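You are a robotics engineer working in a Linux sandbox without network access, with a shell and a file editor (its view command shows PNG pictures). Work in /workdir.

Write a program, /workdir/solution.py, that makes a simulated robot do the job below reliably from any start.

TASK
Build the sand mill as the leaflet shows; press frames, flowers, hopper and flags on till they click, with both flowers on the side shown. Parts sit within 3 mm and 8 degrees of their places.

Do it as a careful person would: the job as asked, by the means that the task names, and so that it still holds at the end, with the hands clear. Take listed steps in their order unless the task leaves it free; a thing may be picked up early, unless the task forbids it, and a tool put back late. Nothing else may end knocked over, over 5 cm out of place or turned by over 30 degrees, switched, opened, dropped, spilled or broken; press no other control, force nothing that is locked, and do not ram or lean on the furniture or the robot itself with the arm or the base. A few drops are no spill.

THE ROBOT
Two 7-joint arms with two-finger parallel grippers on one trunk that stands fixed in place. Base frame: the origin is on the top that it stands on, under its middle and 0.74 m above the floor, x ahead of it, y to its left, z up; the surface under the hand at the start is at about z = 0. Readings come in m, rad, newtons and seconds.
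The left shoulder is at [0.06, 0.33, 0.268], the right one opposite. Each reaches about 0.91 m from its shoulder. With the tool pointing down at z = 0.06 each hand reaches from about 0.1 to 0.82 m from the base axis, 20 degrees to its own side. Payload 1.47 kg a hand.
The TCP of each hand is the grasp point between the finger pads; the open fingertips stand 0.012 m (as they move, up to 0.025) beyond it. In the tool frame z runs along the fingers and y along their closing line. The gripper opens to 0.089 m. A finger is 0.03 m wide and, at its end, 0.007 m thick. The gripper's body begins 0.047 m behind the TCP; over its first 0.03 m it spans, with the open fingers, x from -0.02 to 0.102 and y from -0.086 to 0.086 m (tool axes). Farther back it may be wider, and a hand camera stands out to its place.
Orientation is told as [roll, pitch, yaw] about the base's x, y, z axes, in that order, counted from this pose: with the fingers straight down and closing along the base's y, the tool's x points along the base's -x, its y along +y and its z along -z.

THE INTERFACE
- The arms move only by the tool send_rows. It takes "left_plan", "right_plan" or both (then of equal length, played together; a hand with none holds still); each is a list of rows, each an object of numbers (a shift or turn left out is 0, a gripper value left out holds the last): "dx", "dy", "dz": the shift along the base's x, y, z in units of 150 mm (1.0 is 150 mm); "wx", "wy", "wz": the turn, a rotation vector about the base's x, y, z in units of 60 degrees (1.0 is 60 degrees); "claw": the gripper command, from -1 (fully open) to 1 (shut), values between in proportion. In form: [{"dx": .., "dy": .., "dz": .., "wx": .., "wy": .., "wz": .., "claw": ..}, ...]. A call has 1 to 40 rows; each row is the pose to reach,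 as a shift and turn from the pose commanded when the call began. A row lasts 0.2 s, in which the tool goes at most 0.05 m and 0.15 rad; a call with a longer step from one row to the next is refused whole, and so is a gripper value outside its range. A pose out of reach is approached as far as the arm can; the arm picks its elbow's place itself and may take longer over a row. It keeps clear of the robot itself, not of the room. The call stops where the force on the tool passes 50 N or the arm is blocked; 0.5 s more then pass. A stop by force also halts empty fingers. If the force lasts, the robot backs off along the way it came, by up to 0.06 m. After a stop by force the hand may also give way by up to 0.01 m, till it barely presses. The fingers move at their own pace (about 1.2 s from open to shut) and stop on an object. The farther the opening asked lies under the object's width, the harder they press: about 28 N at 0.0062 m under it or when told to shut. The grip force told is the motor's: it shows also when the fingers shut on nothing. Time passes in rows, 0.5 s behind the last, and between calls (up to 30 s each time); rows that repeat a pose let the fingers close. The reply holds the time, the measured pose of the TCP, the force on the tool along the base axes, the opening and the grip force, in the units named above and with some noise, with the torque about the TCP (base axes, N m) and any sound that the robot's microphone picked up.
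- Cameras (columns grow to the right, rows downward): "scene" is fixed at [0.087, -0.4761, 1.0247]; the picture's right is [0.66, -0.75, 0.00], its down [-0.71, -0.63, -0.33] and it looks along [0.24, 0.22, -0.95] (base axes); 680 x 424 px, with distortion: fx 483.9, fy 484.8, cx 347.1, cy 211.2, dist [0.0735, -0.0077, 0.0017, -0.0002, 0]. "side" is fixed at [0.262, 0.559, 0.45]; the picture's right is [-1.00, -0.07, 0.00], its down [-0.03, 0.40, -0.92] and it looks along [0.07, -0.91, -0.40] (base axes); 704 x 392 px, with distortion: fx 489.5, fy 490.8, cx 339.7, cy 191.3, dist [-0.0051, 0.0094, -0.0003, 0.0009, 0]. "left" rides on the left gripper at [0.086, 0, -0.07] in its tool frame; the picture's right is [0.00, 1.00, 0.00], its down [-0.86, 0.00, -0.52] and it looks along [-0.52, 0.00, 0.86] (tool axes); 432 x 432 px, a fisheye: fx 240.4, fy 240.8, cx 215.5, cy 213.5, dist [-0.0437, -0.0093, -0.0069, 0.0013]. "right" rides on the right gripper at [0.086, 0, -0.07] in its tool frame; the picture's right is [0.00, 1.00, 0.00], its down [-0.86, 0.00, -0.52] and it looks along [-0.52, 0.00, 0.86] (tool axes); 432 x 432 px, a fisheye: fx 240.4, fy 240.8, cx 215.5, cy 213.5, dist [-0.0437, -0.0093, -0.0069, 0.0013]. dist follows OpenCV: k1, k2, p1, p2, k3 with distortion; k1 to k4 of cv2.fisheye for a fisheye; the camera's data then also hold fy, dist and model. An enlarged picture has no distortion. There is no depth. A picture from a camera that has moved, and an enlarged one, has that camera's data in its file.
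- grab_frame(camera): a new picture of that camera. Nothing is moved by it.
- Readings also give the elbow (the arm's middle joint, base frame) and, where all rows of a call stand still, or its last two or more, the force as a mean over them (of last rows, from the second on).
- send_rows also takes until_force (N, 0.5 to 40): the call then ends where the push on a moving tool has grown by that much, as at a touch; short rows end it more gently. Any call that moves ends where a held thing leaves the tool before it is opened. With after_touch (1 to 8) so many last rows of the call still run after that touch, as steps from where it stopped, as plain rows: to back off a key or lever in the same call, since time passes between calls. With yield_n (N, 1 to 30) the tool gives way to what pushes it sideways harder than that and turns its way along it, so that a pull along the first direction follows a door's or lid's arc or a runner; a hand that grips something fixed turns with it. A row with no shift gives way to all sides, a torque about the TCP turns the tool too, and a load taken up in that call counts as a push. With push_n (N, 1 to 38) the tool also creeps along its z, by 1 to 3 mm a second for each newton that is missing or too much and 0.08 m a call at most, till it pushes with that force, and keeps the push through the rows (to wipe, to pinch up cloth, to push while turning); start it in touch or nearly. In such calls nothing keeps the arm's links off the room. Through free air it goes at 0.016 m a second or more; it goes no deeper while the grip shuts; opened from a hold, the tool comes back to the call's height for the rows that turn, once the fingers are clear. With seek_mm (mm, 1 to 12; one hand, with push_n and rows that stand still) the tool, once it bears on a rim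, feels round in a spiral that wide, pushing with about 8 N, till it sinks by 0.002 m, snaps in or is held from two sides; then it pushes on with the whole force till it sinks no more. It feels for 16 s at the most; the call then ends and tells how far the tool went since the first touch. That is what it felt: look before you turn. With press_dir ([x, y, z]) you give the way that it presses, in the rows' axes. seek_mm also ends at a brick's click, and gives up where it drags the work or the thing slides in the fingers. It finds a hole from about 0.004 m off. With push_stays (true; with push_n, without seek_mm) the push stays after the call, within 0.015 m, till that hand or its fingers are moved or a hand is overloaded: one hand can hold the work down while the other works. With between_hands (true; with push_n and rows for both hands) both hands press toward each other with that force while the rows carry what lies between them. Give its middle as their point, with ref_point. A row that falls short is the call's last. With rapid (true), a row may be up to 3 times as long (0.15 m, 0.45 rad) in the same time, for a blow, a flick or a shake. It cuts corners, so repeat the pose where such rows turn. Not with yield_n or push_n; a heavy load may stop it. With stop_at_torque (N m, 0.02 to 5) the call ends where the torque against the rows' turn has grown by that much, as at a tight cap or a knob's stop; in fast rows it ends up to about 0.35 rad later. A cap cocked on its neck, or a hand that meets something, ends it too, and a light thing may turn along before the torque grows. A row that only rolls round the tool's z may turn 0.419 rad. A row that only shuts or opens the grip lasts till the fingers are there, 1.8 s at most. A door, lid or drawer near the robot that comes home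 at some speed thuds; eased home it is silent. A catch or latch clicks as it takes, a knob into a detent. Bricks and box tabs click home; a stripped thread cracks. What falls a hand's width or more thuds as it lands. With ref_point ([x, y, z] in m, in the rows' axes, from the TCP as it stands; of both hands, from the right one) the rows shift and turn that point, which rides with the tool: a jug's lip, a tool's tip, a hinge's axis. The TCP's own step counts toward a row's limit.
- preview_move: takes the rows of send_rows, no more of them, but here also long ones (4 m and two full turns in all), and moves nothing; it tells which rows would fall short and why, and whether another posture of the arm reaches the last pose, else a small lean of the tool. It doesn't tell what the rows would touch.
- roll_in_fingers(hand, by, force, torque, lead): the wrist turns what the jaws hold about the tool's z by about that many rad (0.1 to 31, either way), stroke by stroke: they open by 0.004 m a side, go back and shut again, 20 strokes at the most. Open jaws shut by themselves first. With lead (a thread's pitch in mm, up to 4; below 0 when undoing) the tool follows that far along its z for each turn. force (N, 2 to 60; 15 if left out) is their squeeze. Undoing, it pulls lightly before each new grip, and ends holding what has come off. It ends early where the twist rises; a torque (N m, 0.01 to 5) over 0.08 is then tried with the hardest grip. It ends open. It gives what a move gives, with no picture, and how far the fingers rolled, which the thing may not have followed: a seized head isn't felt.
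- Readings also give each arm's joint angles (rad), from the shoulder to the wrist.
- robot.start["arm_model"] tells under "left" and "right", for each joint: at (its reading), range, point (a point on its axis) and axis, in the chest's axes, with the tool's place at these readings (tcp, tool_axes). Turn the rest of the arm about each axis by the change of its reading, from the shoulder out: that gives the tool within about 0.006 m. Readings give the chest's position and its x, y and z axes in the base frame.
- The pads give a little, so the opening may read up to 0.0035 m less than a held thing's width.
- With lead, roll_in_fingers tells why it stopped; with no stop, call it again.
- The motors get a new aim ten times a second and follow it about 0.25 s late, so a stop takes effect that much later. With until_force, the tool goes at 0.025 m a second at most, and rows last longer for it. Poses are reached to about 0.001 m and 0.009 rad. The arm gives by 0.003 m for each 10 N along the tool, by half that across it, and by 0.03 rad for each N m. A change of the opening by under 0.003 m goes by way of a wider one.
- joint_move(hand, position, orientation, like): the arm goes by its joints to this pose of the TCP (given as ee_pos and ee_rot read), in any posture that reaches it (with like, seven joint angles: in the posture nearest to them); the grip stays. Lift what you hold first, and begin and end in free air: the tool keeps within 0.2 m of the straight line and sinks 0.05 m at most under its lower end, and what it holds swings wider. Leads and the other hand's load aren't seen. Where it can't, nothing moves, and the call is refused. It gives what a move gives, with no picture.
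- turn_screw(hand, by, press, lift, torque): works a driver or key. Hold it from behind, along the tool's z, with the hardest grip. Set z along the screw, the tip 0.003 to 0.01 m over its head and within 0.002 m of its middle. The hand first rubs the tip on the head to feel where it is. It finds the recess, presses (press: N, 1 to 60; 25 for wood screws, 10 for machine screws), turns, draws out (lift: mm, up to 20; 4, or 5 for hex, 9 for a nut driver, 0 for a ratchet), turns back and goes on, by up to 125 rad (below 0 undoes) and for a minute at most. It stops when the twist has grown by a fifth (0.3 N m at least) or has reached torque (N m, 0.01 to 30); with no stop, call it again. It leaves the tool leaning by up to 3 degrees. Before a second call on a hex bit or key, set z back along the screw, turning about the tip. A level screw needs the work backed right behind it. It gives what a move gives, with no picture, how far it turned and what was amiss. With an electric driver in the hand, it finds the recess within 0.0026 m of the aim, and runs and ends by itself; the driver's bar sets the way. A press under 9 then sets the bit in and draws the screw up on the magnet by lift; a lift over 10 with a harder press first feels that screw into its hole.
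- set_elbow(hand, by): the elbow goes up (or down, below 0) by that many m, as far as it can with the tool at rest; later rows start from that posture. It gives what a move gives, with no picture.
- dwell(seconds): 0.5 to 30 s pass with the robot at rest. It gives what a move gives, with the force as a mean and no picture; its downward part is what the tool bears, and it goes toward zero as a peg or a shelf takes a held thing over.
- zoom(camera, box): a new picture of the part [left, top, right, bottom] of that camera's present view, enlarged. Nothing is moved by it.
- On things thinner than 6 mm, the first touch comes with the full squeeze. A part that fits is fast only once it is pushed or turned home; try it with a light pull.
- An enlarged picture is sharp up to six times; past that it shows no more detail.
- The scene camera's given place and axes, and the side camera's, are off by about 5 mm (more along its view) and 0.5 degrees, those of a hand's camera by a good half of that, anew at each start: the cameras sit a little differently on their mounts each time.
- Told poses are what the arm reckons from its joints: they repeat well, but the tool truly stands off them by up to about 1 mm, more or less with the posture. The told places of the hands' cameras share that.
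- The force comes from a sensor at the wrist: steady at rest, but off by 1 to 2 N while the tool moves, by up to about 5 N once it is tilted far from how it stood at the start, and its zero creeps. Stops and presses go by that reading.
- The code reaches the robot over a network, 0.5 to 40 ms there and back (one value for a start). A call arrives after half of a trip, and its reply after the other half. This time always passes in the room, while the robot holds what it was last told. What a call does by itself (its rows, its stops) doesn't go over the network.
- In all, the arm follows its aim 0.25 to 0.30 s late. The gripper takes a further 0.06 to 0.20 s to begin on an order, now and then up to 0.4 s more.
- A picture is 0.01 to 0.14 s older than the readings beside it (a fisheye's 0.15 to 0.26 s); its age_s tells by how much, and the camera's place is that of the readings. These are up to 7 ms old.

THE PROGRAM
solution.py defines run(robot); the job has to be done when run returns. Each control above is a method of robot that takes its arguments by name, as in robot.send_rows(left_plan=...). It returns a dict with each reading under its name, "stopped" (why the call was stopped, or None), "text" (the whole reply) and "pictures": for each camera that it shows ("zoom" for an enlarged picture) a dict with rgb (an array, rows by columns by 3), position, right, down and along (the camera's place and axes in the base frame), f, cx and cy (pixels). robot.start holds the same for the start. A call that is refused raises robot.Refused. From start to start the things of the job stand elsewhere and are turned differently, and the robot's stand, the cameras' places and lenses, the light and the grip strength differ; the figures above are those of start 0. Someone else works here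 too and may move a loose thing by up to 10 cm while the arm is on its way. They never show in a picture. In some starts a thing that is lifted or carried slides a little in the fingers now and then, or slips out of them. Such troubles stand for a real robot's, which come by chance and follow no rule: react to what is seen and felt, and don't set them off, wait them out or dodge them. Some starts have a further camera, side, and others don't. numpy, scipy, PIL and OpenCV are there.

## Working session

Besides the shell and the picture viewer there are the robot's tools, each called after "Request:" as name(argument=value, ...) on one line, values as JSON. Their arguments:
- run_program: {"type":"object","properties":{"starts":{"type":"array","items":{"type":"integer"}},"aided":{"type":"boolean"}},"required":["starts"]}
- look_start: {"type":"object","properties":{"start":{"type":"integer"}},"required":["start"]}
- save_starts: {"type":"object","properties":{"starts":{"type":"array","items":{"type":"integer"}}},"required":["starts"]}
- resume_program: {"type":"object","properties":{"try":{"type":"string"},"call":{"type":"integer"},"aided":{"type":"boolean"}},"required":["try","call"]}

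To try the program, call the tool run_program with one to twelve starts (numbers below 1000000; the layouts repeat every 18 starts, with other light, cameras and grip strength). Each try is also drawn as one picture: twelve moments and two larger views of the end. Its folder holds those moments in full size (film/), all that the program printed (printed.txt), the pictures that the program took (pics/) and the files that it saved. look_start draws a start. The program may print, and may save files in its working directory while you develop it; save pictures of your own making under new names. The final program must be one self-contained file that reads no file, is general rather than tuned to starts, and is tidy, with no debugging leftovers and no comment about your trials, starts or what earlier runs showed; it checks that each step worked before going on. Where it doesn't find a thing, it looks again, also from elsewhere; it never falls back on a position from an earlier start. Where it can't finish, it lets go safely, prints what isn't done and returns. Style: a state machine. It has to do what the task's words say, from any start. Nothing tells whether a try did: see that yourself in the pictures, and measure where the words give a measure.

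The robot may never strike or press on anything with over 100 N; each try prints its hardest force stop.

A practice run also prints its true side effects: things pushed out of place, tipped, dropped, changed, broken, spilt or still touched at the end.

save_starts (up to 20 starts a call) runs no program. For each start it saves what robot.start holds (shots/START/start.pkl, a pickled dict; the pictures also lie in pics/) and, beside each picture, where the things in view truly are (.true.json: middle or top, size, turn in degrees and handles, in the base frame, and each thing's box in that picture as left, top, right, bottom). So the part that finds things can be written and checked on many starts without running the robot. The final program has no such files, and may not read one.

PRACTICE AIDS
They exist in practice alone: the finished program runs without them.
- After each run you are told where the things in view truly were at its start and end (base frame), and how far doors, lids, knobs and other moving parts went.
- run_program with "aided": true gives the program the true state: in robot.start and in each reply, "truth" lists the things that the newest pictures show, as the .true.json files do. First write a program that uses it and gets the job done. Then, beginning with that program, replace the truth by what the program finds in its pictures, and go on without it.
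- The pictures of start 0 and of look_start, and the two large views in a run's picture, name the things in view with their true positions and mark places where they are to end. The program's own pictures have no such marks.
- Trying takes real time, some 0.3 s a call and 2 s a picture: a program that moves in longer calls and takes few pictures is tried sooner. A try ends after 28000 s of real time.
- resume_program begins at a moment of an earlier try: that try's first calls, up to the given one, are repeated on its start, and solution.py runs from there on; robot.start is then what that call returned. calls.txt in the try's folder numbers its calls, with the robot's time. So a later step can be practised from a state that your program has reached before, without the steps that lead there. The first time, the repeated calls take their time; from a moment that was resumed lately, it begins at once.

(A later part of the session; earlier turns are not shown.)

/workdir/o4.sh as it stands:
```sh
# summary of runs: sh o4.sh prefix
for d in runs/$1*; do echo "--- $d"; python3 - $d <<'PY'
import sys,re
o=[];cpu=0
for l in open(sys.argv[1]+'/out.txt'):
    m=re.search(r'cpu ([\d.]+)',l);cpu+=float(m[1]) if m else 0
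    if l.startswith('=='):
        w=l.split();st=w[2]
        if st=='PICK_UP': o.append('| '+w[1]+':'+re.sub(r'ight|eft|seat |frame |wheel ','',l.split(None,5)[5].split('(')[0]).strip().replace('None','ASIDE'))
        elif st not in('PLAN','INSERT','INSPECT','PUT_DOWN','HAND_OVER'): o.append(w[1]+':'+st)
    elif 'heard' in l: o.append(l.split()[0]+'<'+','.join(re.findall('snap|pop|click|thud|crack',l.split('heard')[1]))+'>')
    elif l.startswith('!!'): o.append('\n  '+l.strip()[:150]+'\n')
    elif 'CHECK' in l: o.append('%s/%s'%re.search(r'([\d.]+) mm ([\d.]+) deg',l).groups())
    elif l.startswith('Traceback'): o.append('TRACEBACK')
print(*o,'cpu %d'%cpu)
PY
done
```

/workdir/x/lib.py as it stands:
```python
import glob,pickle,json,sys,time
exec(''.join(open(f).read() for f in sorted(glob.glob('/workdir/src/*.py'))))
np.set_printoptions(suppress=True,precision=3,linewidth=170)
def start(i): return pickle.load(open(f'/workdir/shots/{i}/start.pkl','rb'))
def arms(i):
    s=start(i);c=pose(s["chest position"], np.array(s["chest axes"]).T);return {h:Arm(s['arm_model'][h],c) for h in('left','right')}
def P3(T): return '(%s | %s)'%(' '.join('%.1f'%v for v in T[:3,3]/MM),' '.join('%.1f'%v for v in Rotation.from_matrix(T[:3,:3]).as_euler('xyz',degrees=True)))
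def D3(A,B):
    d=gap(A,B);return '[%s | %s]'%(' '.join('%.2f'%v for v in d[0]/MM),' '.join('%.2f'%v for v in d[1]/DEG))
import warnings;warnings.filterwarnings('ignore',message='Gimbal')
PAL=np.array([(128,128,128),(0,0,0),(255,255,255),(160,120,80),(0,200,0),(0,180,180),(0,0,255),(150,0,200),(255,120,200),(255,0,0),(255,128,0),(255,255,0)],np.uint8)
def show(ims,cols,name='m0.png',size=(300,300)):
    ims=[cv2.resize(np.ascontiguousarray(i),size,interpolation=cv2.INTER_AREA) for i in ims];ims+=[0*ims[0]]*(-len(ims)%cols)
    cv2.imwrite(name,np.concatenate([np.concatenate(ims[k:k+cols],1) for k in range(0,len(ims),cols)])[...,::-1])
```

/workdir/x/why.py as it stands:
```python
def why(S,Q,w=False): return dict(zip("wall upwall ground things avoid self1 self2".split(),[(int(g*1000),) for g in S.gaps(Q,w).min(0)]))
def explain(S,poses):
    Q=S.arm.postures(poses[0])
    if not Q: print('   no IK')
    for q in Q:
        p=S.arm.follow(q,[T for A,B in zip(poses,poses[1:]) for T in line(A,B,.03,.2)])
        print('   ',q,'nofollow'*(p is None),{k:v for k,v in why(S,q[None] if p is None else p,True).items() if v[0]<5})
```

```bash
cd /workdir && cat x/ld.py x/dev.py; sh o4.sh 044 | grep -E "PRESS_HOME" | sed 's/.*PRESS_HOME/PH/' | cut -c1-300
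```

```text
# load(run, call) -> Job restored from a snapshot
exec(open('/workdir/x/lib.py').read());exec(open('/workdir/x/why.py').read())
_d=open('/workdir/x/dev.py').read();exec(_d[_d.index('_KINDS={'):_d.index('HOOK=[')])
def load(run,call=None,state='PLAN'):
    d=sorted(glob.glob(f'/workdir/runs/{run}'))[-1];S=pickle.load(open(d+'/snap.pkl','rb'))
    if call is None: call=[k for k,v in S.items() if k!='static' and v['state']==state][-1]
    class Rb: start=start(int(d.split('start')[1])%18)
    J=Job(Rb);restore(J,S['static'],S[call]);J.rig.readings.update(S[call]['readings']);return J
def whypick(J,part,n=6):
    P=Planner(J.world,J.hands,part);lift=P.lift();print(part.kind.name,P3(part.pose),'lift',lift[2]);k=0
    for g in GRASPS[part.kind]:
        for t in g.twins(part):
            T=part.pose@t.tool
            if lean(T)<65*DEG and k<n:
                f=P.fits(T,t,lift);print(' ',P3(T@TOOL_DOWN),'seats',g.seats,'fits',f)
                if f:
                    k+=1
                    for h in J.hands: print('  ',h.name);explain(P.spaces[h],[backed(T),T,moved(T,lift)])
    return P
def bestpick(J,part,n=4):
    P=Planner(J.world,J.hands,part);lift=P.lift();out=[];nf=0
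    for g in GRASPS[part.kind]:
        for t in g.twins(part):
            T=part.pose@t.tool
            if lean(T)<65*DEG and P.fits(T,t,lift):
                nf+=1
                if nf<400:
                  for h in J.hands:
                    S=P.spaces[h];S.tool=h.tool_balls(t.opening);poses=[backed(T),T,moved(T,lift)]
                    for q in S.arm.postures(poses[0]):
                        if S.spare(q[None],True)[0]>-.03:
                            p=S.arm.follow(q,[X for A,B in zip(poses,poses[1:]) for X in line(A,B,.03,.2)])
                            if p is not None: out.append((S.spare(p,True).min(),h.name,P3(T@TOOL_DOWN),p[0].round(2).tolist(),{k:v for k,v in why(S,p,True).items() if v[0]<3}))
    print(part.kind.name,P3(part.pose),'fitting',nf)
    for hn in('left','right'):
        for o in sorted([o for o in out if o[1]==hn],key=lambda o:-o[0])[:n]: print('  ',*o[1:])
def replay(run,call):
    "Job at a snapshot with a fake robot that returns the stored pictures"
    J=load(run,call);d=sorted(glob.glob(f'/workdir/runs/{run}'))[-1]
    calls=[int(l.split()[0]) for l in open(d+'/calls.txt') if 'zoom' in l or 'grab' in l]
    pics=sorted((f for f in glob.glob(d+'/pics/*.png')),key=lambda f:int(f.split('/')[-1].split('_')[0]))
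    it=iter([p for c,p in zip(calls[::-1],pics[::-1]) if c>call][::-1])
    def pic(**k):
        f=next(it);p=json.load(open(f[:-3]+'json'));p['rgb']=cv2.imread(f)[...,::-1].copy();return dict(text='',pictures={'zoom':p})
    class R:
        Refused=KeyError;zoom=grab_frame=staticmethod(pic);dwell=staticmethod(lambda **k:dict(text=''))
    J.rig.robot=R;return J
def states(run,name): return [k for k,v in pickle.load(open(glob.glob(f'/workdir/runs/{run}')[-1]+'/snap.pkl','rb')).items() if k!='static' and v['state']==name]
def meas(run,n):
    B,V,O=pickle.load(open(glob.glob(f'/workdir/runs/{run}')[-1]+f'/m{n:03d}.pkl','rb'));kk=lambda L:[(_KINDS[k],T) for k,T in L];views=[]
    for d in V:
        v=View.__new__(View);vars(v).update(d);v.camera=Camera();vars(v.camera).update(d['camera']);v.smooth=cv2.GaussianBlur(np.sqrt(v.rgb.astype(np.float32)*255),(0,0),.8);views.append(v)
    return [Body(kk(p),s,f) for p,s,f in B],views,kk(O)
# ---- dev harness: logging, picture dumps, resume support
import builtins, pickle, time as _time, os, traceback, base64, zlib, warnings
warnings.filterwarnings('ignore',message='Gimbal');np.set_printoptions(suppress=True,precision=2,linewidth=200)
_f=open('out.txt','w')
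def log(*a): builtins.print(*a,file=_f,flush=True)
def print(*a): log('!!',*a);builtins.print(*a)
def P3(T): return '(%s | %s)'%(' '.join('%.1f'%v for v in T[:3,3]/MM),' '.join('%.1f'%v for v in Rotation.from_matrix(T[:3,:3]).as_euler('xyz',degrees=True)))
def D3(A,B):
    d=gap(A,B);return '[%s | %s]'%(' '.join('%.1f'%v for v in d[0]/MM),' '.join('%.1f'%v for v in d[1]/DEG))
CAP=[1300,900];_call=Rig.call;_N=[0];_last=[_time.process_time()];JOB=[None]
def _logged(self,control,**k):
    CAP[0]-=1
    if CAP[0]<0 or _time.process_time()>CAP[1]: raise RuntimeError('CAP')
    cpu=_time.process_time()-_last[0]
    try: r=_call(self,control,**k)
    except Trouble as e:
        log('   REFUSED',control,e);raise
    _N[0]+=1;_last[0]=_time.process_time()
    s=f"   #{_N[0]} t={self.readings['clock']} cpu {cpu:.1f} {control} {k.get('camera','')}"+' '.join(f'{a}={b}' for a,b in k.items() if a in('until_force','push_n','seek_mm','yield_n','push_stays'))
    for H in self.hands:
        h=H.name
        if k.get('hand')==h or h+'_plan' in k:
            s+=f" {h} {P3(H.pose@TOOL_DOWN)} F{r[h+'_wrist_force']} w{r[h+'_width']*1000:.1f}/{r[h+'_finger_force']:.0f}"
            if control=='joint_move': s+=" q["+' '.join('%.2f'%a for a in H.posture)+f"] dq {np.abs(H.posture-k['like']).max():.2f}"+(f" LIKE {np.array(k['like'])}" if r['stopped'] else '')
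    ex=[l for l in r['text'].split('\n') if l and not l.startswith(('left_','right_','chest','clock','left joints','right joints','truth','head pan'))] if control not in('zoom','grab_frame') else re.findall('heard.*',r['text'])
    if control not in('dwell','zoom') or ex: log(s,*ex)
    return r
Rig.call=_logged
_K=[0];_views=[None]
def dump(bodies,others):
    _K[0]+=1;ims=[];cover=triangles_of([p for b in bodies for p in b.pieces]+list(others))
    for v in _views[0][:4]:
        im=v.rgb.copy()
        for b in bodies:
            for u in v.project(Matches(v,b,cover,.001).points): cv2.circle(im,tuple(np.round(u*16).astype(int).tolist()),6,(255,0,255) if b.pieces[0][0].colour not in('pink','purple','red') else (0,255,0),-1,cv2.LINE_AA,4)
        ims.append(cv2.resize(im,(432,432)))
    if ims: cv2.imwrite(f'fit{_K[0]:03d}.jpg',np.concatenate(ims+[0*ims[0]]*(2-len(ims)),1)[...,::-1])
    return cover
_measure=Eyes.measure
def keep(bodies,views,others):
    nn=lambda L:[(k.name,T) for k,T in L]
    pickle.dump(([(nn(b.pieces),b.sigma,b.frame) for b in bodies],[dict(vars(v),camera=vars(v.camera),smooth=None,_labels=None) for v in views],nn(others)),open(f'm{_K[0]+1:03d}.pkl','wb'))
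def measure(self,bodies,views,others):
    before=[b.pose for b in bodies]
    if bodies[0].pieces[0][0] is FLAG: keep(bodies,views,others)
    try: _measure(self,bodies,views,others)
    except Lost:
        if bodies[0].pieces[0][0] is not FLAG: keep(bodies,views,others)
        raise
    finally:
        cover=dump(bodies,others)
        for b,T in zip(bodies,before): log(f'  fit{_K[0]}',b.pieces[0][0].name,'s %.2f c %.2f n %d v%d'%(b.score,colour_share(b.pieces,views,cover),b.points,len(views)),P3(b.pose),'moved',D3(T,b.pose))
Eyes.measure=measure
def _wrap(cls,name,after):
    f=getattr(cls,name)
    def g(self,*a,**k):
        r=f(self,*a,**k);after(self,r,*a);return r
    setattr(cls,name,g)
_wrap(Eyes,'calibrate',lambda s,r,*a:[log('  CAM',h.name,P3(h.camera.error)) for h in s.rig.hands])
_wrap(Eyes,'sight',lambda s,r,h,*a:log('  HOLD',P3(h.hold)))
_wrap(Eyes,'inspect',lambda s,r,h,seat:log('  CHECK',seat.kind.name,'%.1f mm %.1f deg'%tuple(np.array(seat.kind.miss(r[0].pose,r[1]@seat.local))/(MM,DEG)),P3(inv(r[1])@r[0].pose)))
def _found(s,r,kind):
    log('  FIND',kind.name,r and P3(r.pose),DEBUG);DEBUG.clear()
_wrap(Finder,'find',_found)
_SV=[]
def _keep(s,r,pic,hand):
    if not JOB[0].world.fixtures: _SV.append((hand.name,pic,r.triangles.astype(np.float32),r.balls));pickle.dump(_SV,open('sv.pkl','wb'))
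_wrap(Rig,'view',_keep)
_KINDS={k.name:k for k in KIT+[RACK,STAND,LEAFLET]};SNAP={}
def snapshot(J,state):
    W=J.world;pp=lambda L:[(p.kind.name,p.pose) for p in L];e=J.errand
    SNAP['static']=dict(low=W.low,high=W.high,clutter=W.clutter.astype(np.float16),fixtures=pp(W.fixtures))
    SNAP.setdefault(_N[0],dict(state=state,site=W.site,filled=[s.filled for s in W.seats],locals=[s.local for s in W.seats],loose=pp(W.loose),clicks=J.rig.clicks,surveys=J.eyes.surveys,
      readings={k:v for k,v in J.rig.readings.items() if k.startswith(('left_','right_'))},
      hands=[(h.camera.error,h.camera.gains,h.aim,h.hold,bool(h.load)) for h in J.hands],
      errand=e and (pp([e.part])[0],W.loose.index(e.part) if e.part in W.loose else None,J.hands.index(e.hand),vars(e.grasp),e.seat and W.seats.index(e.seat),e.handed_over)))
    pickle.dump(SNAP,open('snap.pkl','wb'))
def restore(J,S,s):
    W=J.world;pp=lambda L:[Part(_KINDS[n],T) for n,T in L]
    W.low,W.high,W.clutter,W.fixtures,W.ground=S['low'],S['high'],S['clutter'].astype(float),pp(S['fixtures']),0.
    W.site,W.loose,J.rig.snaps,J.eyes.surveys=s['site'],pp(s['loose']),s['clicks'],s['surveys']
    J.eyes.stale=False
    if s['locals'][11][2,3]<.1:
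        o=[*range(11),13,11,12,14,15,16];s=dict(s,locals=[s['locals'][i] for i in o],filled=[s['filled'][i] for i in o])
    for a,b in zip(W.seats,s.get('locals',[])): a.local=b
    for a,b in zip(W.seats,s['filled']): a.filled=b
    e=s['errand']
    if e: J.errand=Errand(pp([e[0]])[0] if e[1] is None else W.loose[e[1]],J.hands[e[2]],Grasp(**{'slew':np.eye(4),**e[3]}),None if e[4] is None else W.seats[e[4]],e[5])
    for h,(h.camera.error,h.camera.gains,h.aim,h.hold,l) in zip(J.hands,s['hands']): h.load=J.errand.part if l else None
    return State[s['state']]
HOOK=[lambda J,state:None]
def _state(st):
    f=getattr(Job,st.name.lower())
    def g(self):
        e=self.errand
        log('==',_N[0],st.name,'clicks',self.rig.clicks,*([e.part.kind.name,e.hand.name,'seat',e.seat and self.world.seats.index(e.seat),'HO'*e.handed_over,P3(e.part.pose),'lean %d'%(lean(e.part.pose@e.grasp.tool)/DEG),'cost %.1f'%e.cost] if st is State.PICK_UP else []))
        snapshot(self,st.name)
        if HOOK[0](self,st): return None
        return f(self)
    setattr(Job,st.name.lower(),g)
for _s in State: _state(_s)
RESUME=None;MOST_TROUBLES=7
def run(robot):
    try:
        first=State.SURVEY
        if RESUME:
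            S,s,_N[0]=pickle.loads(zlib.decompress(base64.b64decode(RESUME)))
            st=dict(robot.start);st.update(robot.dwell(seconds=0.5));st['pictures']={h:robot.grab_frame(camera=h)['pictures'][h] for h in('left','right')};st['pictures']['scene']=st['pictures']['left'];robot.start=st;_N[0]+=3
        J=JOB[0]=Job(robot)
        if RESUME: first=restore(J,S,s)
        J.run(first)
    except Exception: log(traceback.format_exc());builtins.print('EXC',traceback.format_exc()[-300:])
PH 1.0/1.5 0.7/1.4 #696<snap> #697<snap> #698<pop> #703<pop> #705<snap> #706<snap> #707<pop> #712<pop> #714<snap> #715<snap> #716<pop> #721<pop> #722<snap> #725<snap> #726<pop,pop> #732<snap> #734<snap> #735<pop> #742<snap> 745:FINISH cpu 126
PH 1.0/0.6 0.9/0.6 #839<snap,snap> #840<pop> #847<snap> 850:FINISH cpu 301
PH 0.9/0.4 1.2/0.8 #876<snap> #877<snap> #878<pop> #883<pop> #885<snap,snap> #886<pop> #890<pop> #893<snap,snap> 896:FINISH cpu 181
PH 0.5/0.1 0.9/1.0 #749<snap,snap> #750<pop> #755<pop> #757<snap> #758<snap> 761:FINISH cpu 129
PH 0.7/0.8 0.8/0.5 #886<snap> #887<snap> 890:FINISH cpu 184
PH 1.1/0.9 0.8/0.7 #690<snap,snap> #691<pop> #695<pop> #697<snap> #698<snap> 701:FINISH cpu 118
```

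```bash
cd /workdir && cat src/e_arm.py src/f_hand.py src/i_move.py
```

```text
# ---------------------------------------------------------------------------
# The robot's shape and kinematics
# ---------------------------------------------------------------------------

WIDE_OPEN = 88.8 * MM
# Boxes in mm (x, y and z, each from and to). A finger's count from its pad's tip, the others from the TCP.
FINGER_BOXES = np.array([(-15, 15, 0, 7, -38, 0), (-9, 9, 0, 12, -38, -10), (-15, 15, 3, 19, -54, -38),
                         (-10, 10, 10, 34, -69, -48)])
PALM_BOXES = np.array([(-22, 22, -53, 53, -77, -47), (-32, 32, -53, 53, -110, -77), (-39, 39, -50, 50, -150, -110),
                       (66, 104, -16, 16, -100, -58), (30, 80, -6, 6, -120, -85)])
JOINT_GIVE = np.array([0.8, 0.8, 1.2, 1.4, 1.4, 1.2, 1.2]) * 1e-3   # rad for each N m
# Balls in the base frame (centre and radius) that hold the stand between the arms.
TRUNK_BALLS = np.array([(0, 0, 0.02, 0.055), (0, 0, 0.06, 0.055), (0, 0, 0.1, 0.045), (0.045, 0, 0.105, 0.04),
                        *((-0.015 - 0.012 * i, 0, 0.14 + 0.04 * i, 0.035) for i in range(16))])


def tip_reach(width):
    """How far the fingertips stand beyond the TCP: their linkage swings on an arc."""
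    return math.sqrt((55 * MM) ** 2 - (width / 2 - 8.9 * MM) ** 2) - 30 * MM


def fingers_mesh():
    """The open fingers as the hand's own camera sees them."""
    tip = tip_reach(WIDE_OPEN) / MM
    pads = prism(oblong(15, 3.5), tip - 36, tip).copies((0,), (-49.1, 49.1))
    return pads + prism(oblong(9, 2), tip - 36, tip - 10).copies((0,), (-54.6, 54.6))


FINGERS = Kind("fingers", "dark", fingers_mesh(), 2, [])


def gripper_boxes(width):
    """The gripper at that opening as boxes in the tool frame: n x 3 axes x (from, to)."""
    finger = FINGER_BOXES.reshape(-1, 3, 2) * MM + np.array([0, width / 2, tip_reach(width)])[:, None]
    other = finger.copy()
    other[:, 1] = -finger[:, 1, ::-1]
    links = np.array([(-10, 10), (-42, 42), (-85, -44)]) * MM + np.outer(EY, (-width / 2, width / 2))
    return np.concatenate([finger, other, [links], PALM_BOXES.reshape(-1, 3, 2) * MM])


def box_corners(boxes):
    return np.array([corner for box in boxes for corner in itertools.product(*box)])


def box_triangles(boxes, margin=0.0):
    return np.concatenate([
        prism(oblong(*(np.ptp(box[:2], axis=1) / 2 + margin)) + box[:2].mean(1), box[2, 0] - margin,
              box[2, 1] + margin).triangles for box in boxes])


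def box_balls(boxes, size):
    """Balls that fill the boxes, one for each cell of about that size."""
    balls = []
    for box in boxes:
        cells = np.ceil(np.ptp(box, axis=1) / size - 1e-6).astype(int)
        side = np.ptp(box, axis=1) / cells
        centres = box[:, 0] + (np.indices(cells).reshape(3, -1).T + 0.5) * side
        balls.append(np.c_[centres, np.full(len(centres), 0.42 * norm(side))])
    return np.concatenate(balls)


def box_distance(boxes, points):
    """For each point, the distance to the nearest box (below 0 inside)."""
    beyond = np.abs(points[:, None] - boxes.mean(2)) - np.ptp(boxes, axis=2) / 2
    return (np.linalg.norm(np.maximum(beyond, 0), axis=2) + np.minimum(beyond.max(2), 0)).min(1)


def balls_at(T, balls):
    """The balls at one pose or at many."""
    centres = balls[:, :3] @ T[..., :3, :3].swapaxes(-1, -2) + T[..., None, :3, 3]
    return np.concatenate([centres, np.broadcast_to(balls[:, 3:], centres[..., :1].shape)], -1)


def ball_gaps(a, b):
    """The gaps between two sets of balls: ... x len(a) x len(b)."""
    p, q = a[..., :3], b[..., :3].swapaxes(-1, -2)
    squares = (p * p).sum(-1, keepdims=True) + (q * q).sum(-2, keepdims=True) - 2 * p @ q
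    return np.sqrt(np.abs(squares)) - a[..., None, 3] - b[..., None, :, 3]


class Arm:
    """One arm's kinematics. Postures are arrays of seven angles, and may come many at once."""

    def __init__(self, model, chest):
        self.known = np.array(model["at"])
        self.limits = np.array(model["range"])
        self.limits[:2] = self.limits[:2].clip([[-2.1], [-1.45]], 2.1)   # beyond these the arm folds over its own shoulder
        self.limits[5, 0] = 0                                            # the wrist keeps to one side of straight
        self.points = apply(chest, model["point"])
        self.axes = unit(np.array(model["axis"]) @ chest[:3, :3].T)
        self.tool = chest @ pose(model["tcp"], Rotation.from_matrix(np.array(model["tool_axes"]).T).as_matrix())
        self.shoulder, self.mirror = self.points[1], np.sign(self.axes[0, 2])
        self._crosses = np.array([np.cross(np.eye(3), axis) for axis in self.axes])
        self._wrap_in_balls()

    def _wrap_in_balls(self):
        shoulder, upper, elbow, wrist, flange = self.points[[1, 2, 3, 5, 6]]
        rise, side, out, across = unit(upper - shoulder), *self.axes[[1, 3, 5]] * self.mirror
        fore = self.axes[4] * np.sign(self.axes[4] @ (wrist - elbow))
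        along = self.tool[:3, 2]
        balls = [(0, shoulder * [1, 1, 0] - 0.025 * EZ, 0.07)]
        balls += [(0, shoulder * [1, 1, share], 0.055) for share in np.linspace(0.15, 1, 7)]
        balls += [(1, shoulder + side * d, 0.06) for d in (0.04, 0.08)]
        balls += [(2, shoulder + rise * a + side * d, 0.056) for a, d in ((0.06, 0.075), (0.12, 0.045), (0.18, 0.005))]
        balls += [(3, upper - 0.06 * rise, 0.054), (3, elbow, 0.056), (3, elbow - 0.06 * out, 0.056)]
        balls += [(4, (elbow + wrist - 0.24 * fore) / 2 - 0.06 * out, 0.052), (4, wrist - 0.23 * fore - 0.025 * out, 0.052)]
        balls += [(5, wrist - fore * a - across * d, r) for a, d, r in (
            (0.19, 0, 0.045), (0.145, 0.005, 0.04), (0.1, 0.035, 0.037), (0.05, 0.06, 0.04), (0, 0.055, 0.046))]
        balls += [(6, wrist, 0.05), (6, (wrist + flange - 0.095 * along) / 2, 0.047)]
        balls += [(6, flange - along * a, 0.046) for a in (0.02, 0.055, 0.09)]
        self.links = np.array([link for link, _, _ in balls])
        self.centres = np.array([[*centre, 1] for _, centre, _ in balls])
        self.radii = np.array([radius for _, _, radius in balls])

    def motions(self, postures):
        """How the foot and each link have moved from the known posture: ... x 8 x 4 x 4."""
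        angles = (np.asarray(postures) - self.known)[..., None, None]
        joints = np.zeros(angles.shape[:-2] + (4, 4))
        joints[..., :3, :3] = np.sin(angles) * self._crosses + (1 - np.cos(angles)) * (self._crosses @ self._crosses)
        joints[..., :3, 3] = -np.einsum("...ij,...j->...i", joints[..., :3, :3], self.points)
        joints += np.eye(4)
        chain = [np.broadcast_to(np.eye(4), joints[..., 0, :, :].shape)]
        for i in range(7):
            chain.append(chain[-1] @ joints[..., i, :, :])
        return np.stack(chain, -3)

    def tool_at(self, postures):
        return self.motions(postures)[..., 7, :, :] @ self.tool

    def balls(self, postures):
        centres = np.einsum("...ij,...j->...i", self.motions(postures)[..., self.links, :, :], self.centres)
        centres[..., 3] = self.radii
        return centres

    def twists(self, links):
        """How the tool shifts and turns with each joint: ... x 7 x 6."""
        joints, tcp = links[..., :7, :3, :], (links[..., 7:, :, :] @ self.tool)[..., :3, 3]
        axes = (joints[..., :3] @ self.axes[..., None])[..., 0]
        points = (joints[..., :3] @ self.points[..., None])[..., 0] + joints[..., 3]
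        return np.concatenate([np.cross(axes, tcp - points), axes], -1)

    def give(self, posture, force, lever):
        """The shift and turn by which the tool yields to a force that acts so far from the TCP."""
        links = self.motions(posture)
        J, along = self.twists(links), (links[7] @ self.tool)[:3, 2]
        wrench = np.r_[force, np.cross(lever, force)]
        yielding = J.T @ (JOINT_GIVE * (J @ wrench)) + wrench * np.repeat([0.17 * MM, 0.022], 3)
        return yielding[:3] + 0.11 * MM * along * (along @ force), yielding[3:]

    def solve(self, goals, seeds, elbow_freedom=1.0):
        """Postures near the seeds that reach the goals, and which of them do so within the joints' ranges."""
        q = np.array(seeds, float)
        freedom = np.array([1, 1, elbow_freedom, 1, 1, 1, 1])
        for _ in range(14):
            links = self.motions(q)
            tools = links[:, 7] @ self.tool
            miss = np.c_[goals[..., :3, 3] - tools[:, :3, 3],
                         0.3 * rotvec(goals[..., :3, :3] @ tools[:, :3, :3].swapaxes(1, 2))]
            if np.abs(miss).max() < 1e-4:
                break
            J = self.twists(links) * np.repeat([1, 0.3], 3) * freedom[:, None]
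            step = (J @ np.linalg.solve(J.swapaxes(1, 2) @ J + 1e-4 * np.eye(6), miss[..., None]))[..., 0] * freedom
            q += step / np.maximum(1, np.abs(step).max(1, keepdims=True) / 0.7)
        q[:, ::2] = wrap(q[:, ::2])
        within = ((q > self.limits[:, 0] + 0.1) & (q < self.limits[:, 1] - 0.1)).all(1)
        return q, within & (np.abs(miss).max(1) < 1e-3)

    def follow(self, posture, poses):
        """The postures that rows through these poses lead to, or None if the arm cannot follow them."""
        path = [np.asarray(posture)]
        for T in poses:
            q, good = self.solve(T, path[-1:])
            if not good[0] or np.abs(q[0] - path[-1]).max() > 0.45:
                return None
            path.append(q[0])

    def strain(self, q):
        """How awkward postures are."""
        spare = np.minimum(q - self.limits[:, 0], self.limits[:, 1] - q)
        return (0.8 * np.abs(q[..., 2]) + 0.25 * np.abs(q[..., 4]) + 0.08 * np.abs(q[..., 6])
                + 3 * np.maximum(0, 0.4 - spare).sum(-1) + 1.5 * np.maximum(0, 1.1 - q[..., 3]))

    def choices(self, goals, elbows=(0, -0.7, 0.7)):
        """For each of many goals some postures, and their strains: infinite where they do not reach it."""
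        way = goals[:, :3, 3] - 0.2 * goals[:, :3, 2] - self.shoulder
        seeds = np.array([(heading(to) * self.mirror - 0.7 * elbow, 0, elbow, 2, roll, 1.2, 0)
                          for to in way for elbow in elbows for roll in (0, -1.6, 1.6)])
        goals = np.repeat(goals, 3 * len(elbows), 0)
        left_over = rotvec(self.tool_at(seeds)[:, :3, :3].swapaxes(1, 2) @ goals[:, :3, :3])[:, 2]
        seeds[:, 6] = left_over * np.sign(self.axes[6] @ self.tool[:3, 2])
        q, good = self.solve(goals, seeds, elbow_freedom=0.15)
        return q.reshape(len(way), -1, 7), np.where(good, self.strain(q), np.inf).reshape(len(way), -1)

    def postures(self, goal):
        """The different postures that reach the goal, the easiest first."""
        (q,), (strains,) = self.choices(goal[None], (0, -0.6, 0.6, -1.2, 1.2))
        q = q[np.argsort(strains)[:np.isfinite(strains).sum()]]
        return q[~np.tril(np.abs(q[:, None] - q).max(2) < 0.3, -1).any(1)]


# ---------------------------------------------------------------------------
# Driving the robot
# ---------------------------------------------------------------------------

OUT_OF_REACH = "out of reach"


class Trouble(Exception):
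    """A step did not go as planned."""


class Lost(Trouble):
    """Something is not where it was thought to be."""


class Refusal(Trouble):
    """The robot would not do as it was told."""


class Hand:
    """One arm with its gripper and camera."""

    def __init__(self, rig, name):
        self.rig, self.name = rig, name
        start = rig.robot.start
        self.arm = Arm(start["arm_model"][name], pose(start["chest position"], np.array(start["chest axes"]).T))
        self.camera = Camera()
        self.first_view, self.first_pose = View(start["pictures"][name], self.camera), self.pose
        self.mount = inv(self.pose) @ self.first_view.told
        self.aim = self.pose
        self.exit = None                         # while it is in among things, the pose by which it gets out
        self.load, self.hold = None, np.eye(4)   # the part in the fingers, and its pose in the tool frame

    def reading(self, what):
        return np.array(self.rig.readings[f"{self.name}_{what}"], float)

    @property
    def other(self):
        return self.rig.hands[self is self.rig.hands[0]]

    @property
    def pose(self):
        return pose(self.reading("ee_pos"), Rotation.from_euler("xyz", self.reading("ee_rot")).as_matrix()) @ TOOL_DOWN

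    @property
    def posture(self):
        return self.reading("joint angles")

    @property
    def width(self):
        return float(np.clip(self.reading("width"), 0, WIDE_OPEN))

    @property
    def force(self):
        return self.reading("wrist_force")

    def tool_balls(self, width):
        """Balls that hold the gripper at that opening and its load, in the tool frame."""
        balls = box_balls(gripper_boxes(width), 36 * MM)
        if self.load:
            skin = apply(self.hold, self.load.kind.skin)
            balls = np.r_[balls, [(*point, 10 * MM) for point in skin[spread(skin, 20 * MM)]]]
        return balls

    def balls(self, postures=None):
        """Balls that hold arm, gripper and load in all those postures, or as they are now."""
        postures = self.posture if postures is None else postures
        tool = balls_at(self.arm.tool_at(postures), self.tool_balls(self.width))
        return np.concatenate([self.arm.balls(postures), tool], -2).reshape(-1, 4)

    def looking(self, target, azimuth, elevation, distance):
        """The tool's pose that lets the camera look at the target. The azimuth counts toward the hand's own side."""
        axes = (turn(EZ * azimuth * DEG * -self.arm.mirror) @ turn(EY * elevation * DEG))[:3, [1, 2, 0]]
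        return pose(target - axes[:, 2] * distance, axes) @ inv(self.mount)

    def view_from(self, tool):
        """What the camera's geometry would be with the tool at that pose."""
        view = self.first_view.copy()
        view.told = tool @ self.mount
        return view

    def rows(self, poses, width=None):
        """The poses as an argument of send_rows."""
        plan = []
        for T in poses:
            by, vector = gap(self.aim, T)
            plan.append(dict(zip(("dx", "dy", "dz", "wx", "wy", "wz"), np.r_[by / 0.15, vector / (60 * DEG)].tolist())))
            if width is not None:
                plan[-1]["claw"] = float(np.clip(1 - 2 * width / WIDE_OPEN, -1, 1))
        return {f"{self.name}_plan": plan}

    def lift_off(self, width):
        """End a push: let the strain go where the tool stands, and back away along the fingers."""
        poses = [self.pose, self.pose @ shift(z=-4 * MM), self.pose @ shift(z=-10 * MM)]
        self.aim = self.pose if self.rig.call("send_rows", **self.rows(poses, width))["stopped"] else poses[-1]

    def glide(self, goal, step=15 * MM, width=None, **options):
        """Go straight to the goal. Tells whether a touch that the options wait for ended it."""
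        for _ in range(6):
            poses = line(self.aim, goal, step, 0.1)
            stopped = self.rig.call("send_rows", **self.rows(poses[:40], width), **options)["stopped"]
< truncated lines 303-307 >
...if "as much as was asked" in stopped:
                way = unit(gap(self.aim, goal)[0])
                self.aim = moved(self.aim, way * (gap(self.aim, self.pose)[0] @ way))
                return True
            else:
                self.aim = self.pose
                if self.load or "left the tool" not in stopped:
                    break
        raise (Refusal if stopped == OUT_OF_REACH else Lost)(f"the {self.name} hand was stopped: {stopped}")

    def feel(self, goal, force=3, step=1 * MM):
        """Go gently toward the goal till the tool touches something. Tells how much of the way is left."""
        self.glide(goal, step, until_force=force)
        return norm(gap(self.aim, goal)[0])

    def grip(self, width):
        self.rig.call("send_rows", **self.rows([self.aim] * 2, width))

    def jump(self, posture, goal):
        """Go by the joints to the goal, in about that posture."""
        angles = Rotation.from_matrix((goal @ TOOL_DOWN)[:3, :3]).as_euler("xyz")
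        reply = self.rig.call("joint_move", hand=self.name, position=goal[:3, 3].tolist(),
                              orientation=angles.tolist(), like=np.asarray(posture).tolist())
        self.aim = self.pose if reply["stopped"] else goal
        if reply["stopped"]:
            raise Lost(f"the {self.name} arm was stopped: {reply['stopped']}")


class Push:
    """A hand's push in one direction, from where it is aimed at the start."""

    def __init__(self, hand, way):
        self.hand, self.way = hand, way
        self.start, self.onward = hand.aim, 0.0
        self.free_force, self.free_moment = hand.force, hand.reading("moment")

    @property
    def force(self):
        return max(0.0, (self.free_force - self.hand.force) @ self.way)

    @property
    def depth(self):
        return gap(self.start, self.hand.pose)[0] @ self.way

    def advance(self):
        """Aim a little farther. Empty fingers also roll, till both bear alike."""
        hand = self.hand
        self.onward = max(self.depth, self.onward if self.force < 0.6 else -math.inf) + 0.4 * MM
        if not hand.load:
            axis = unit(np.cross(hand.pose[:3, 1], self.way))
            roll = 0.03 * (hand.reading("moment") - self.free_moment) @ axis
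            self.start = turn(axis * roll, apply(self.start, (-15 * MM, 0, tip_reach(hand.width)))) @ self.start

    def aim(self, load):
        """The aim at which the yielding arm keeps to its line while its fingertips push with that load."""
        hand, T = self.hand, moved(self.start, self.way * self.onward)
        return moved(T, *hand.arm.give(hand.posture, self.way * load, T[:3, 2] * tip_reach(hand.width)))


class Rig:
    """The robot: its newest readings, its hands and its cameras."""

    def __init__(self, robot):
        self.robot = robot
        self.readings = dict(robot.start)
        self.snaps = self.pops = 0   # how often joints were heard to click, and to come open again
        self.at_rest = True
        self.hands = [Hand(self, "left"), Hand(self, "right")]

    @property
    def clicks(self):
        return self.snaps - self.pops

    def call(self, control, **arguments):
        try:
            reply = getattr(self.robot, control)(**arguments)
        except self.robot.Refused as refusal:
            raise Refusal(f"{control} was refused: {refusal}") from None
        self.readings.update(reply)
        heard = " ".join(re.findall("heard:.*", reply["text"]))
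        self.snaps += heard.count("snap") + heard.count("click")
        self.pops += heard.count("pop")
        self.at_rest = control in ("dwell", "zoom", "grab_frame")
        if OUT_OF_REACH in reply["text"] and not reply["stopped"]:
            return {**reply, "stopped": OUT_OF_REACH}
        return reply

    def step(self, aims, relax=False):
        """Take some hands at once to aims close by, and let the forces settle. They may first let their strain go."""
        plans = {}
        for hand, aim in aims.items():
            plans.update(hand.rows([hand.pose if relax else aim, aim, aim]))
        stopped = self.call("send_rows", **plans)["stopped"]
        for hand, aim in aims.items():
            hand.aim = hand.pose if stopped else aim

    def view(self, picture, hand):
        own, other = (apply(h.pose, box_triangles(gripper_boxes(h.width)[:end], 1 * MM))
                      for h, end in ((hand, -2), (hand.other, None)))
        balls = [h.arm.balls(h.posture) for h in self.hands]
        return View(picture, hand.camera, np.r_[own, other], np.concatenate(balls + [TRUNK_BALLS]))

    def picture(self, control, hand, **arguments):
        if not self.at_rest:
            self.call("dwell", seconds=0.5)
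        pictures = self.call(control, camera=hand.name, **arguments)["pictures"]
        return self.view(next(iter(pictures.values())), hand)

    def wide_view(self, hand):
        view = self.picture("grab_frame", hand)
        view.balance()
        return view

    def close_view(self, hand, points, margin=8 * MM):
        """An enlarged view of the points from a hand's camera, or None if it does not look their way."""
        lens = hand.view_from(hand.pose)
        rays = apply(inv(lens.pose), points)
        rays = rays[(unit(rays)[:, 2] > math.cos(50 * DEG)) & (unit(rays)[:, 1] < 0.5)]
        if len(rays) < 0.4 * len(points):
            return None
        slopes = rays[:, :2] / rays[:, 2:]
        middle, half = (slopes.min(0) + slopes.max(0)) / 2, np.ptp(slopes, axis=0).max() / 2 + margin / rays[:, 2].mean()
        ends = lens.project(apply(lens.pose, [(*(middle + (0, side * half)), 1) for side in (-1, 1)]), rim=np.inf)
        box = np.clip([ends[:, 0].mean() - 12, ends[0, 1], ends[:, 0].mean() + 12, ends[1, 1] + 1], 0, lens.size[0])
        return self.picture("zoom", hand, box=box.astype(int).tolist())


# ---------------------------------------------------------------------------
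# Free ways for the arms
# ---------------------------------------------------------------------------

JOINT_LEVERS = np.array([0.5, 0.55, 0.45, 0.45, 0.25, 0.28, 0.1])   # about how far each joint swings things


class Space:
    """The room that one arm has, as things stand now."""

    def __init__(self, world, hand, avoid=np.zeros((0, 4))):
        self.world, self.hand, self.arm = world, hand, hand.arm
        points = world.points()
        self.things = cKDTree(np.r_[points[spread(points, 7 * MM)], [-EZ]])
        self.avoid = np.r_[TRUNK_BALLS - (0, 0, 0, 8 * MM), hand.other.arm.balls(hand.other.posture)[self.arm.links == 0], avoid]
        self.tool = hand.tool_balls(hand.width)

    def gaps(self, postures, at_work=False):
        """For each posture, the least gaps beyond the margins, kind by kind. At work the gripper may be near things."""
        links = np.r_[self.arm.links, np.full(len(self.tool), 7)]
        balls = np.concatenate([self.arm.balls(postures), balls_at(self.arm.tool_at(postures), self.tool)], 1)
        outer = balls[:, (links >= 3) & (links < (7 if at_work else 8))]
        centres, radii = outer[..., :3], outer[..., 3] + (12 if at_work else 21) * MM
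        upper = balls[:, links == 2]
        gaps = [self.world.wall_gaps(centres) - radii,
                self.world.wall_gaps(upper[..., :3]) - upper[..., 3] - 8 * MM,
                centres[..., 2] - radii - self.world.ground,
                np.minimum(self.things.query(centres, distance_upper_bound=0.1)[0] - radii, 1),
                ball_gaps(balls[:, links >= 2], self.avoid).min(2) - 24 * MM,
                ball_gaps(balls[:, links >= 5], balls[:, links <= 2]).min(2) - (32 if at_work else 25) * MM,
                ball_gaps(balls[:, links == 7], balls[:, (links == 3) | (links == 4)]).min(2) - 20 * MM]
        return np.stack([kind.min(1) for kind in gaps], 1)

    def spare(self, postures, at_work=False):
        return self.gaps(postures, at_work).min(1)

    def strains(self, goals):
        """For each of many poses, the strain of the easiest free posture."""
        postures, strains = self.arm.choices(goals)
        reached = np.isfinite(strains)
        strains[reached] += np.where(self.spare(postures[reached]) > 0, 0, np.inf)
        return strains.min(1)

    def passable(self, a, b, allowances):
        """Whether the straight way between two postures is free. At its ends it may be as tight as allowed."""
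        length = norm((b - a) * JOINT_LEVERS)
        along = np.linspace(0, length, 2 + int(length / 0.015))
        least = np.clip(1.3 - np.c_[along, length - along] / 0.08, 0, 1) @ allowances
        least = np.maximum(least, allowances.min(0))
        postures = np.linspace(a, b, len(along))
        return all((self.gaps(postures[part]) >= least[part]).all() for part in (slice(None, None, 5), slice(None)))

    def route(self, goal):
        """Postures to pass on a free way to the goal posture, or None."""
        ends = np.array([self.hand.posture, goal])
        allowances = np.minimum(self.gaps(ends) - 3 * MM, 0)
        if self.passable(*ends, allowances):
            return [goal]
        nodes = np.r_[ends, self.byways(ends)]
        allowances = np.pad(allowances, ((0, len(nodes) - 2), (0, 0)))
        lengths = np.linalg.norm((nodes[:, None] - nodes) * JOINT_LEVERS, axis=2) + 0.12
        lengths[0, 1] = lengths[1, 0] = 0
        free = set()
        for _ in range(1200):
            before = dijkstra(lengths, indices=0, return_predecessors=True)[1]
            way = [1]
            while way[0] > 0:
                way.insert(0, before[way[0]])
            if way[0] < 0:
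                break
            for i, j in zip(way, way[1:]):
                if (i, j) not in free and not self.passable(nodes[i], nodes[j], allowances[[i, j]]):
                    lengths[i, j] = lengths[j, i] = 0
                    for k in {i, j} - {0, 1}:
                        lengths[k] *= 1.1
                    break
                free.add((i, j))
            else:
                return list(nodes[way[1:]])
        return None

    def byways(self, ends):
        """Free postures above, behind and between two postures."""
        tools = self.arm.tool_at(ends)
        raised = [(moved(T @ shift(z=-back), EZ * rise), q) for T, q in zip(tools, ends)
                  for back in (0, 0.05, 0.12) for rise in (0.02, 0.07, 0.14, 0.24)]
        postures, good = self.arm.solve(*map(np.array, zip(*raised)))
        spreads = np.linspace(0.02, 0.4, 500)[:, None] / np.maximum(JOINT_LEVERS, 0.3)
        scattered = ends[0] + RANDOM.random((500, 1)) * (ends[1] - ends[0]) + RANDOM.normal(size=(500, 7)) * spreads
        scattered = np.clip(scattered, self.arm.limits[:, 0] + 0.15, self.arm.limits[:, 1] - 0.15)
        postures = np.r_[postures[good], scattered]
        places = self.arm.tool_at(postures)[:, :3, 3]
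        postures = postures[(self.spare(postures) > 5 * MM) & (places[:, 0] > self.world.low[0]) & (places[:, 2] < 0.6)]
        return np.r_[postures[:60], RANDOM.permutation(postures[60:])[:60]]

    def path(self, posture, poses, allowance):
        """The postures that rows through the poses lead to from a first one, or None if they are not free."""
        path = self.arm.follow(posture, [T for A, B in zip(poses, poses[1:]) for T in line(A, B, 0.03, 0.2)])
        return path if path is not None and self.spare(path, at_work=True).min() > -allowance else None

    def work(self, poses, allowance=0.0):
        """The easiest postures in which rows lead through the poses, or None."""
        postures = self.arm.postures(poses[0])
        paths = (self.path(posture, poses, allowance) for posture in postures[self.spare(postures, at_work=True) > -allowance])
        return next((path for path in paths if path is not None), None)


def hop(hand, start, end, goal, splits=4):
    """Go straight from one posture to another: by the joints, in halves if need be, or at last by rows."""
    places = hand.arm.tool_at(np.linspace(start, end, 9))[:, :3, 3]
    bulge = np.linalg.norm(places - np.linspace(places[0], places[-1], 9), axis=1).max()
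    short = not splits or norm((end - start) * JOINT_LEVERS) < 0.08
    if short or bulge < 0.12 and places[[0, -1], 2].min() - places[:, 2].min() < 0.03:
        with contextlib.suppress(Refusal):
            return hand.jump(end, goal)
    if short:
        return hand.glide(goal, 25 * MM)
    middle = (start + end) / 2
    hop(hand, start, middle, hand.arm.tool_at(middle), splits - 1)
    return hop(hand, middle, end, goal, splits - 1)


def travel(world, hand, posture, goal):
    """Take a hand round everything to the goal pose in about that posture. Tells whether there was a way."""
    route = Space(world, hand, hand.other.balls()).route(posture) or []
    for node in route:
        hop(hand, hand.posture, node, goal if node is route[-1] else hand.arm.tool_at(node))
    return bool(route)


def visit(world, hand, goals, avoid=np.zeros((0, 4))):
    """Take a hand to the first of the goals that it can get to in free air. Tells whether there was one."""
    space = Space(world, hand, np.r_[hand.other.balls(), avoid])
    for goal in goals:
        postures = hand.arm.postures(goal)
        if any(travel(world, hand, posture, goal) for posture in postures[space.spare(postures) > 3 * MM][:2]):
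            return True
    return False


def perches(world, hand):
    """Poses high up on a hand's own side, from which it overlooks the mill if it can."""
    target = world.site[:3, 3] + 0.08 * EZ
    poses = [hand.looking(target, azimuth, elevation, distance) for distance in (0.38, 0.48, 0.58)
             for elevation in (40, 55) for azimuth in (-80, -55, -105, -30)]
    return poses + [moved(TOOL_DOWN, hand.arm.shoulder + (x, y, 0.15)) for y in (0, 0.15) for x in (0.3, 0.4, 0.2)]


def make_way(world, hand, balls):
    """Take a hand out of the room that the balls need. Tells whether it is out."""
    if ball_gaps(hand.balls()[np.sum(hand.arm.links < 2):], balls).min() > 28 * MM:
        return True
    return hand.exit is None and visit(world, hand, perches(world, hand), balls)


def reach(world, hand, poses):
    """Take a hand to the first of the poses so that rows lead through the others. Returns the postures on that way."""
    space = Space(world, hand)
    path = next((path for allowance in (0, 4 * MM) if (path := space.work(poses, allowance)) is not None), None)
    if path is None or not make_way(world, hand.other, hand.balls(path)):
        raise Trouble(f"no room to work for the {hand.name} hand")
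    if not travel(world, hand, path[0], poses[0]):
        make_way(world, hand.other, hand.balls(np.r_[np.linspace(hand.posture, path[0], 6), path]))
        if not travel(world, hand, path[0], poses[0]):
            raise Trouble(f"no free way for the {hand.name} arm")
    path = space.path(hand.posture, poses, allowance=8 * MM)
    if path is None:
        raise Trouble(f"the {hand.name} arm arrived in a posture that leaves it no room")
    return path
```

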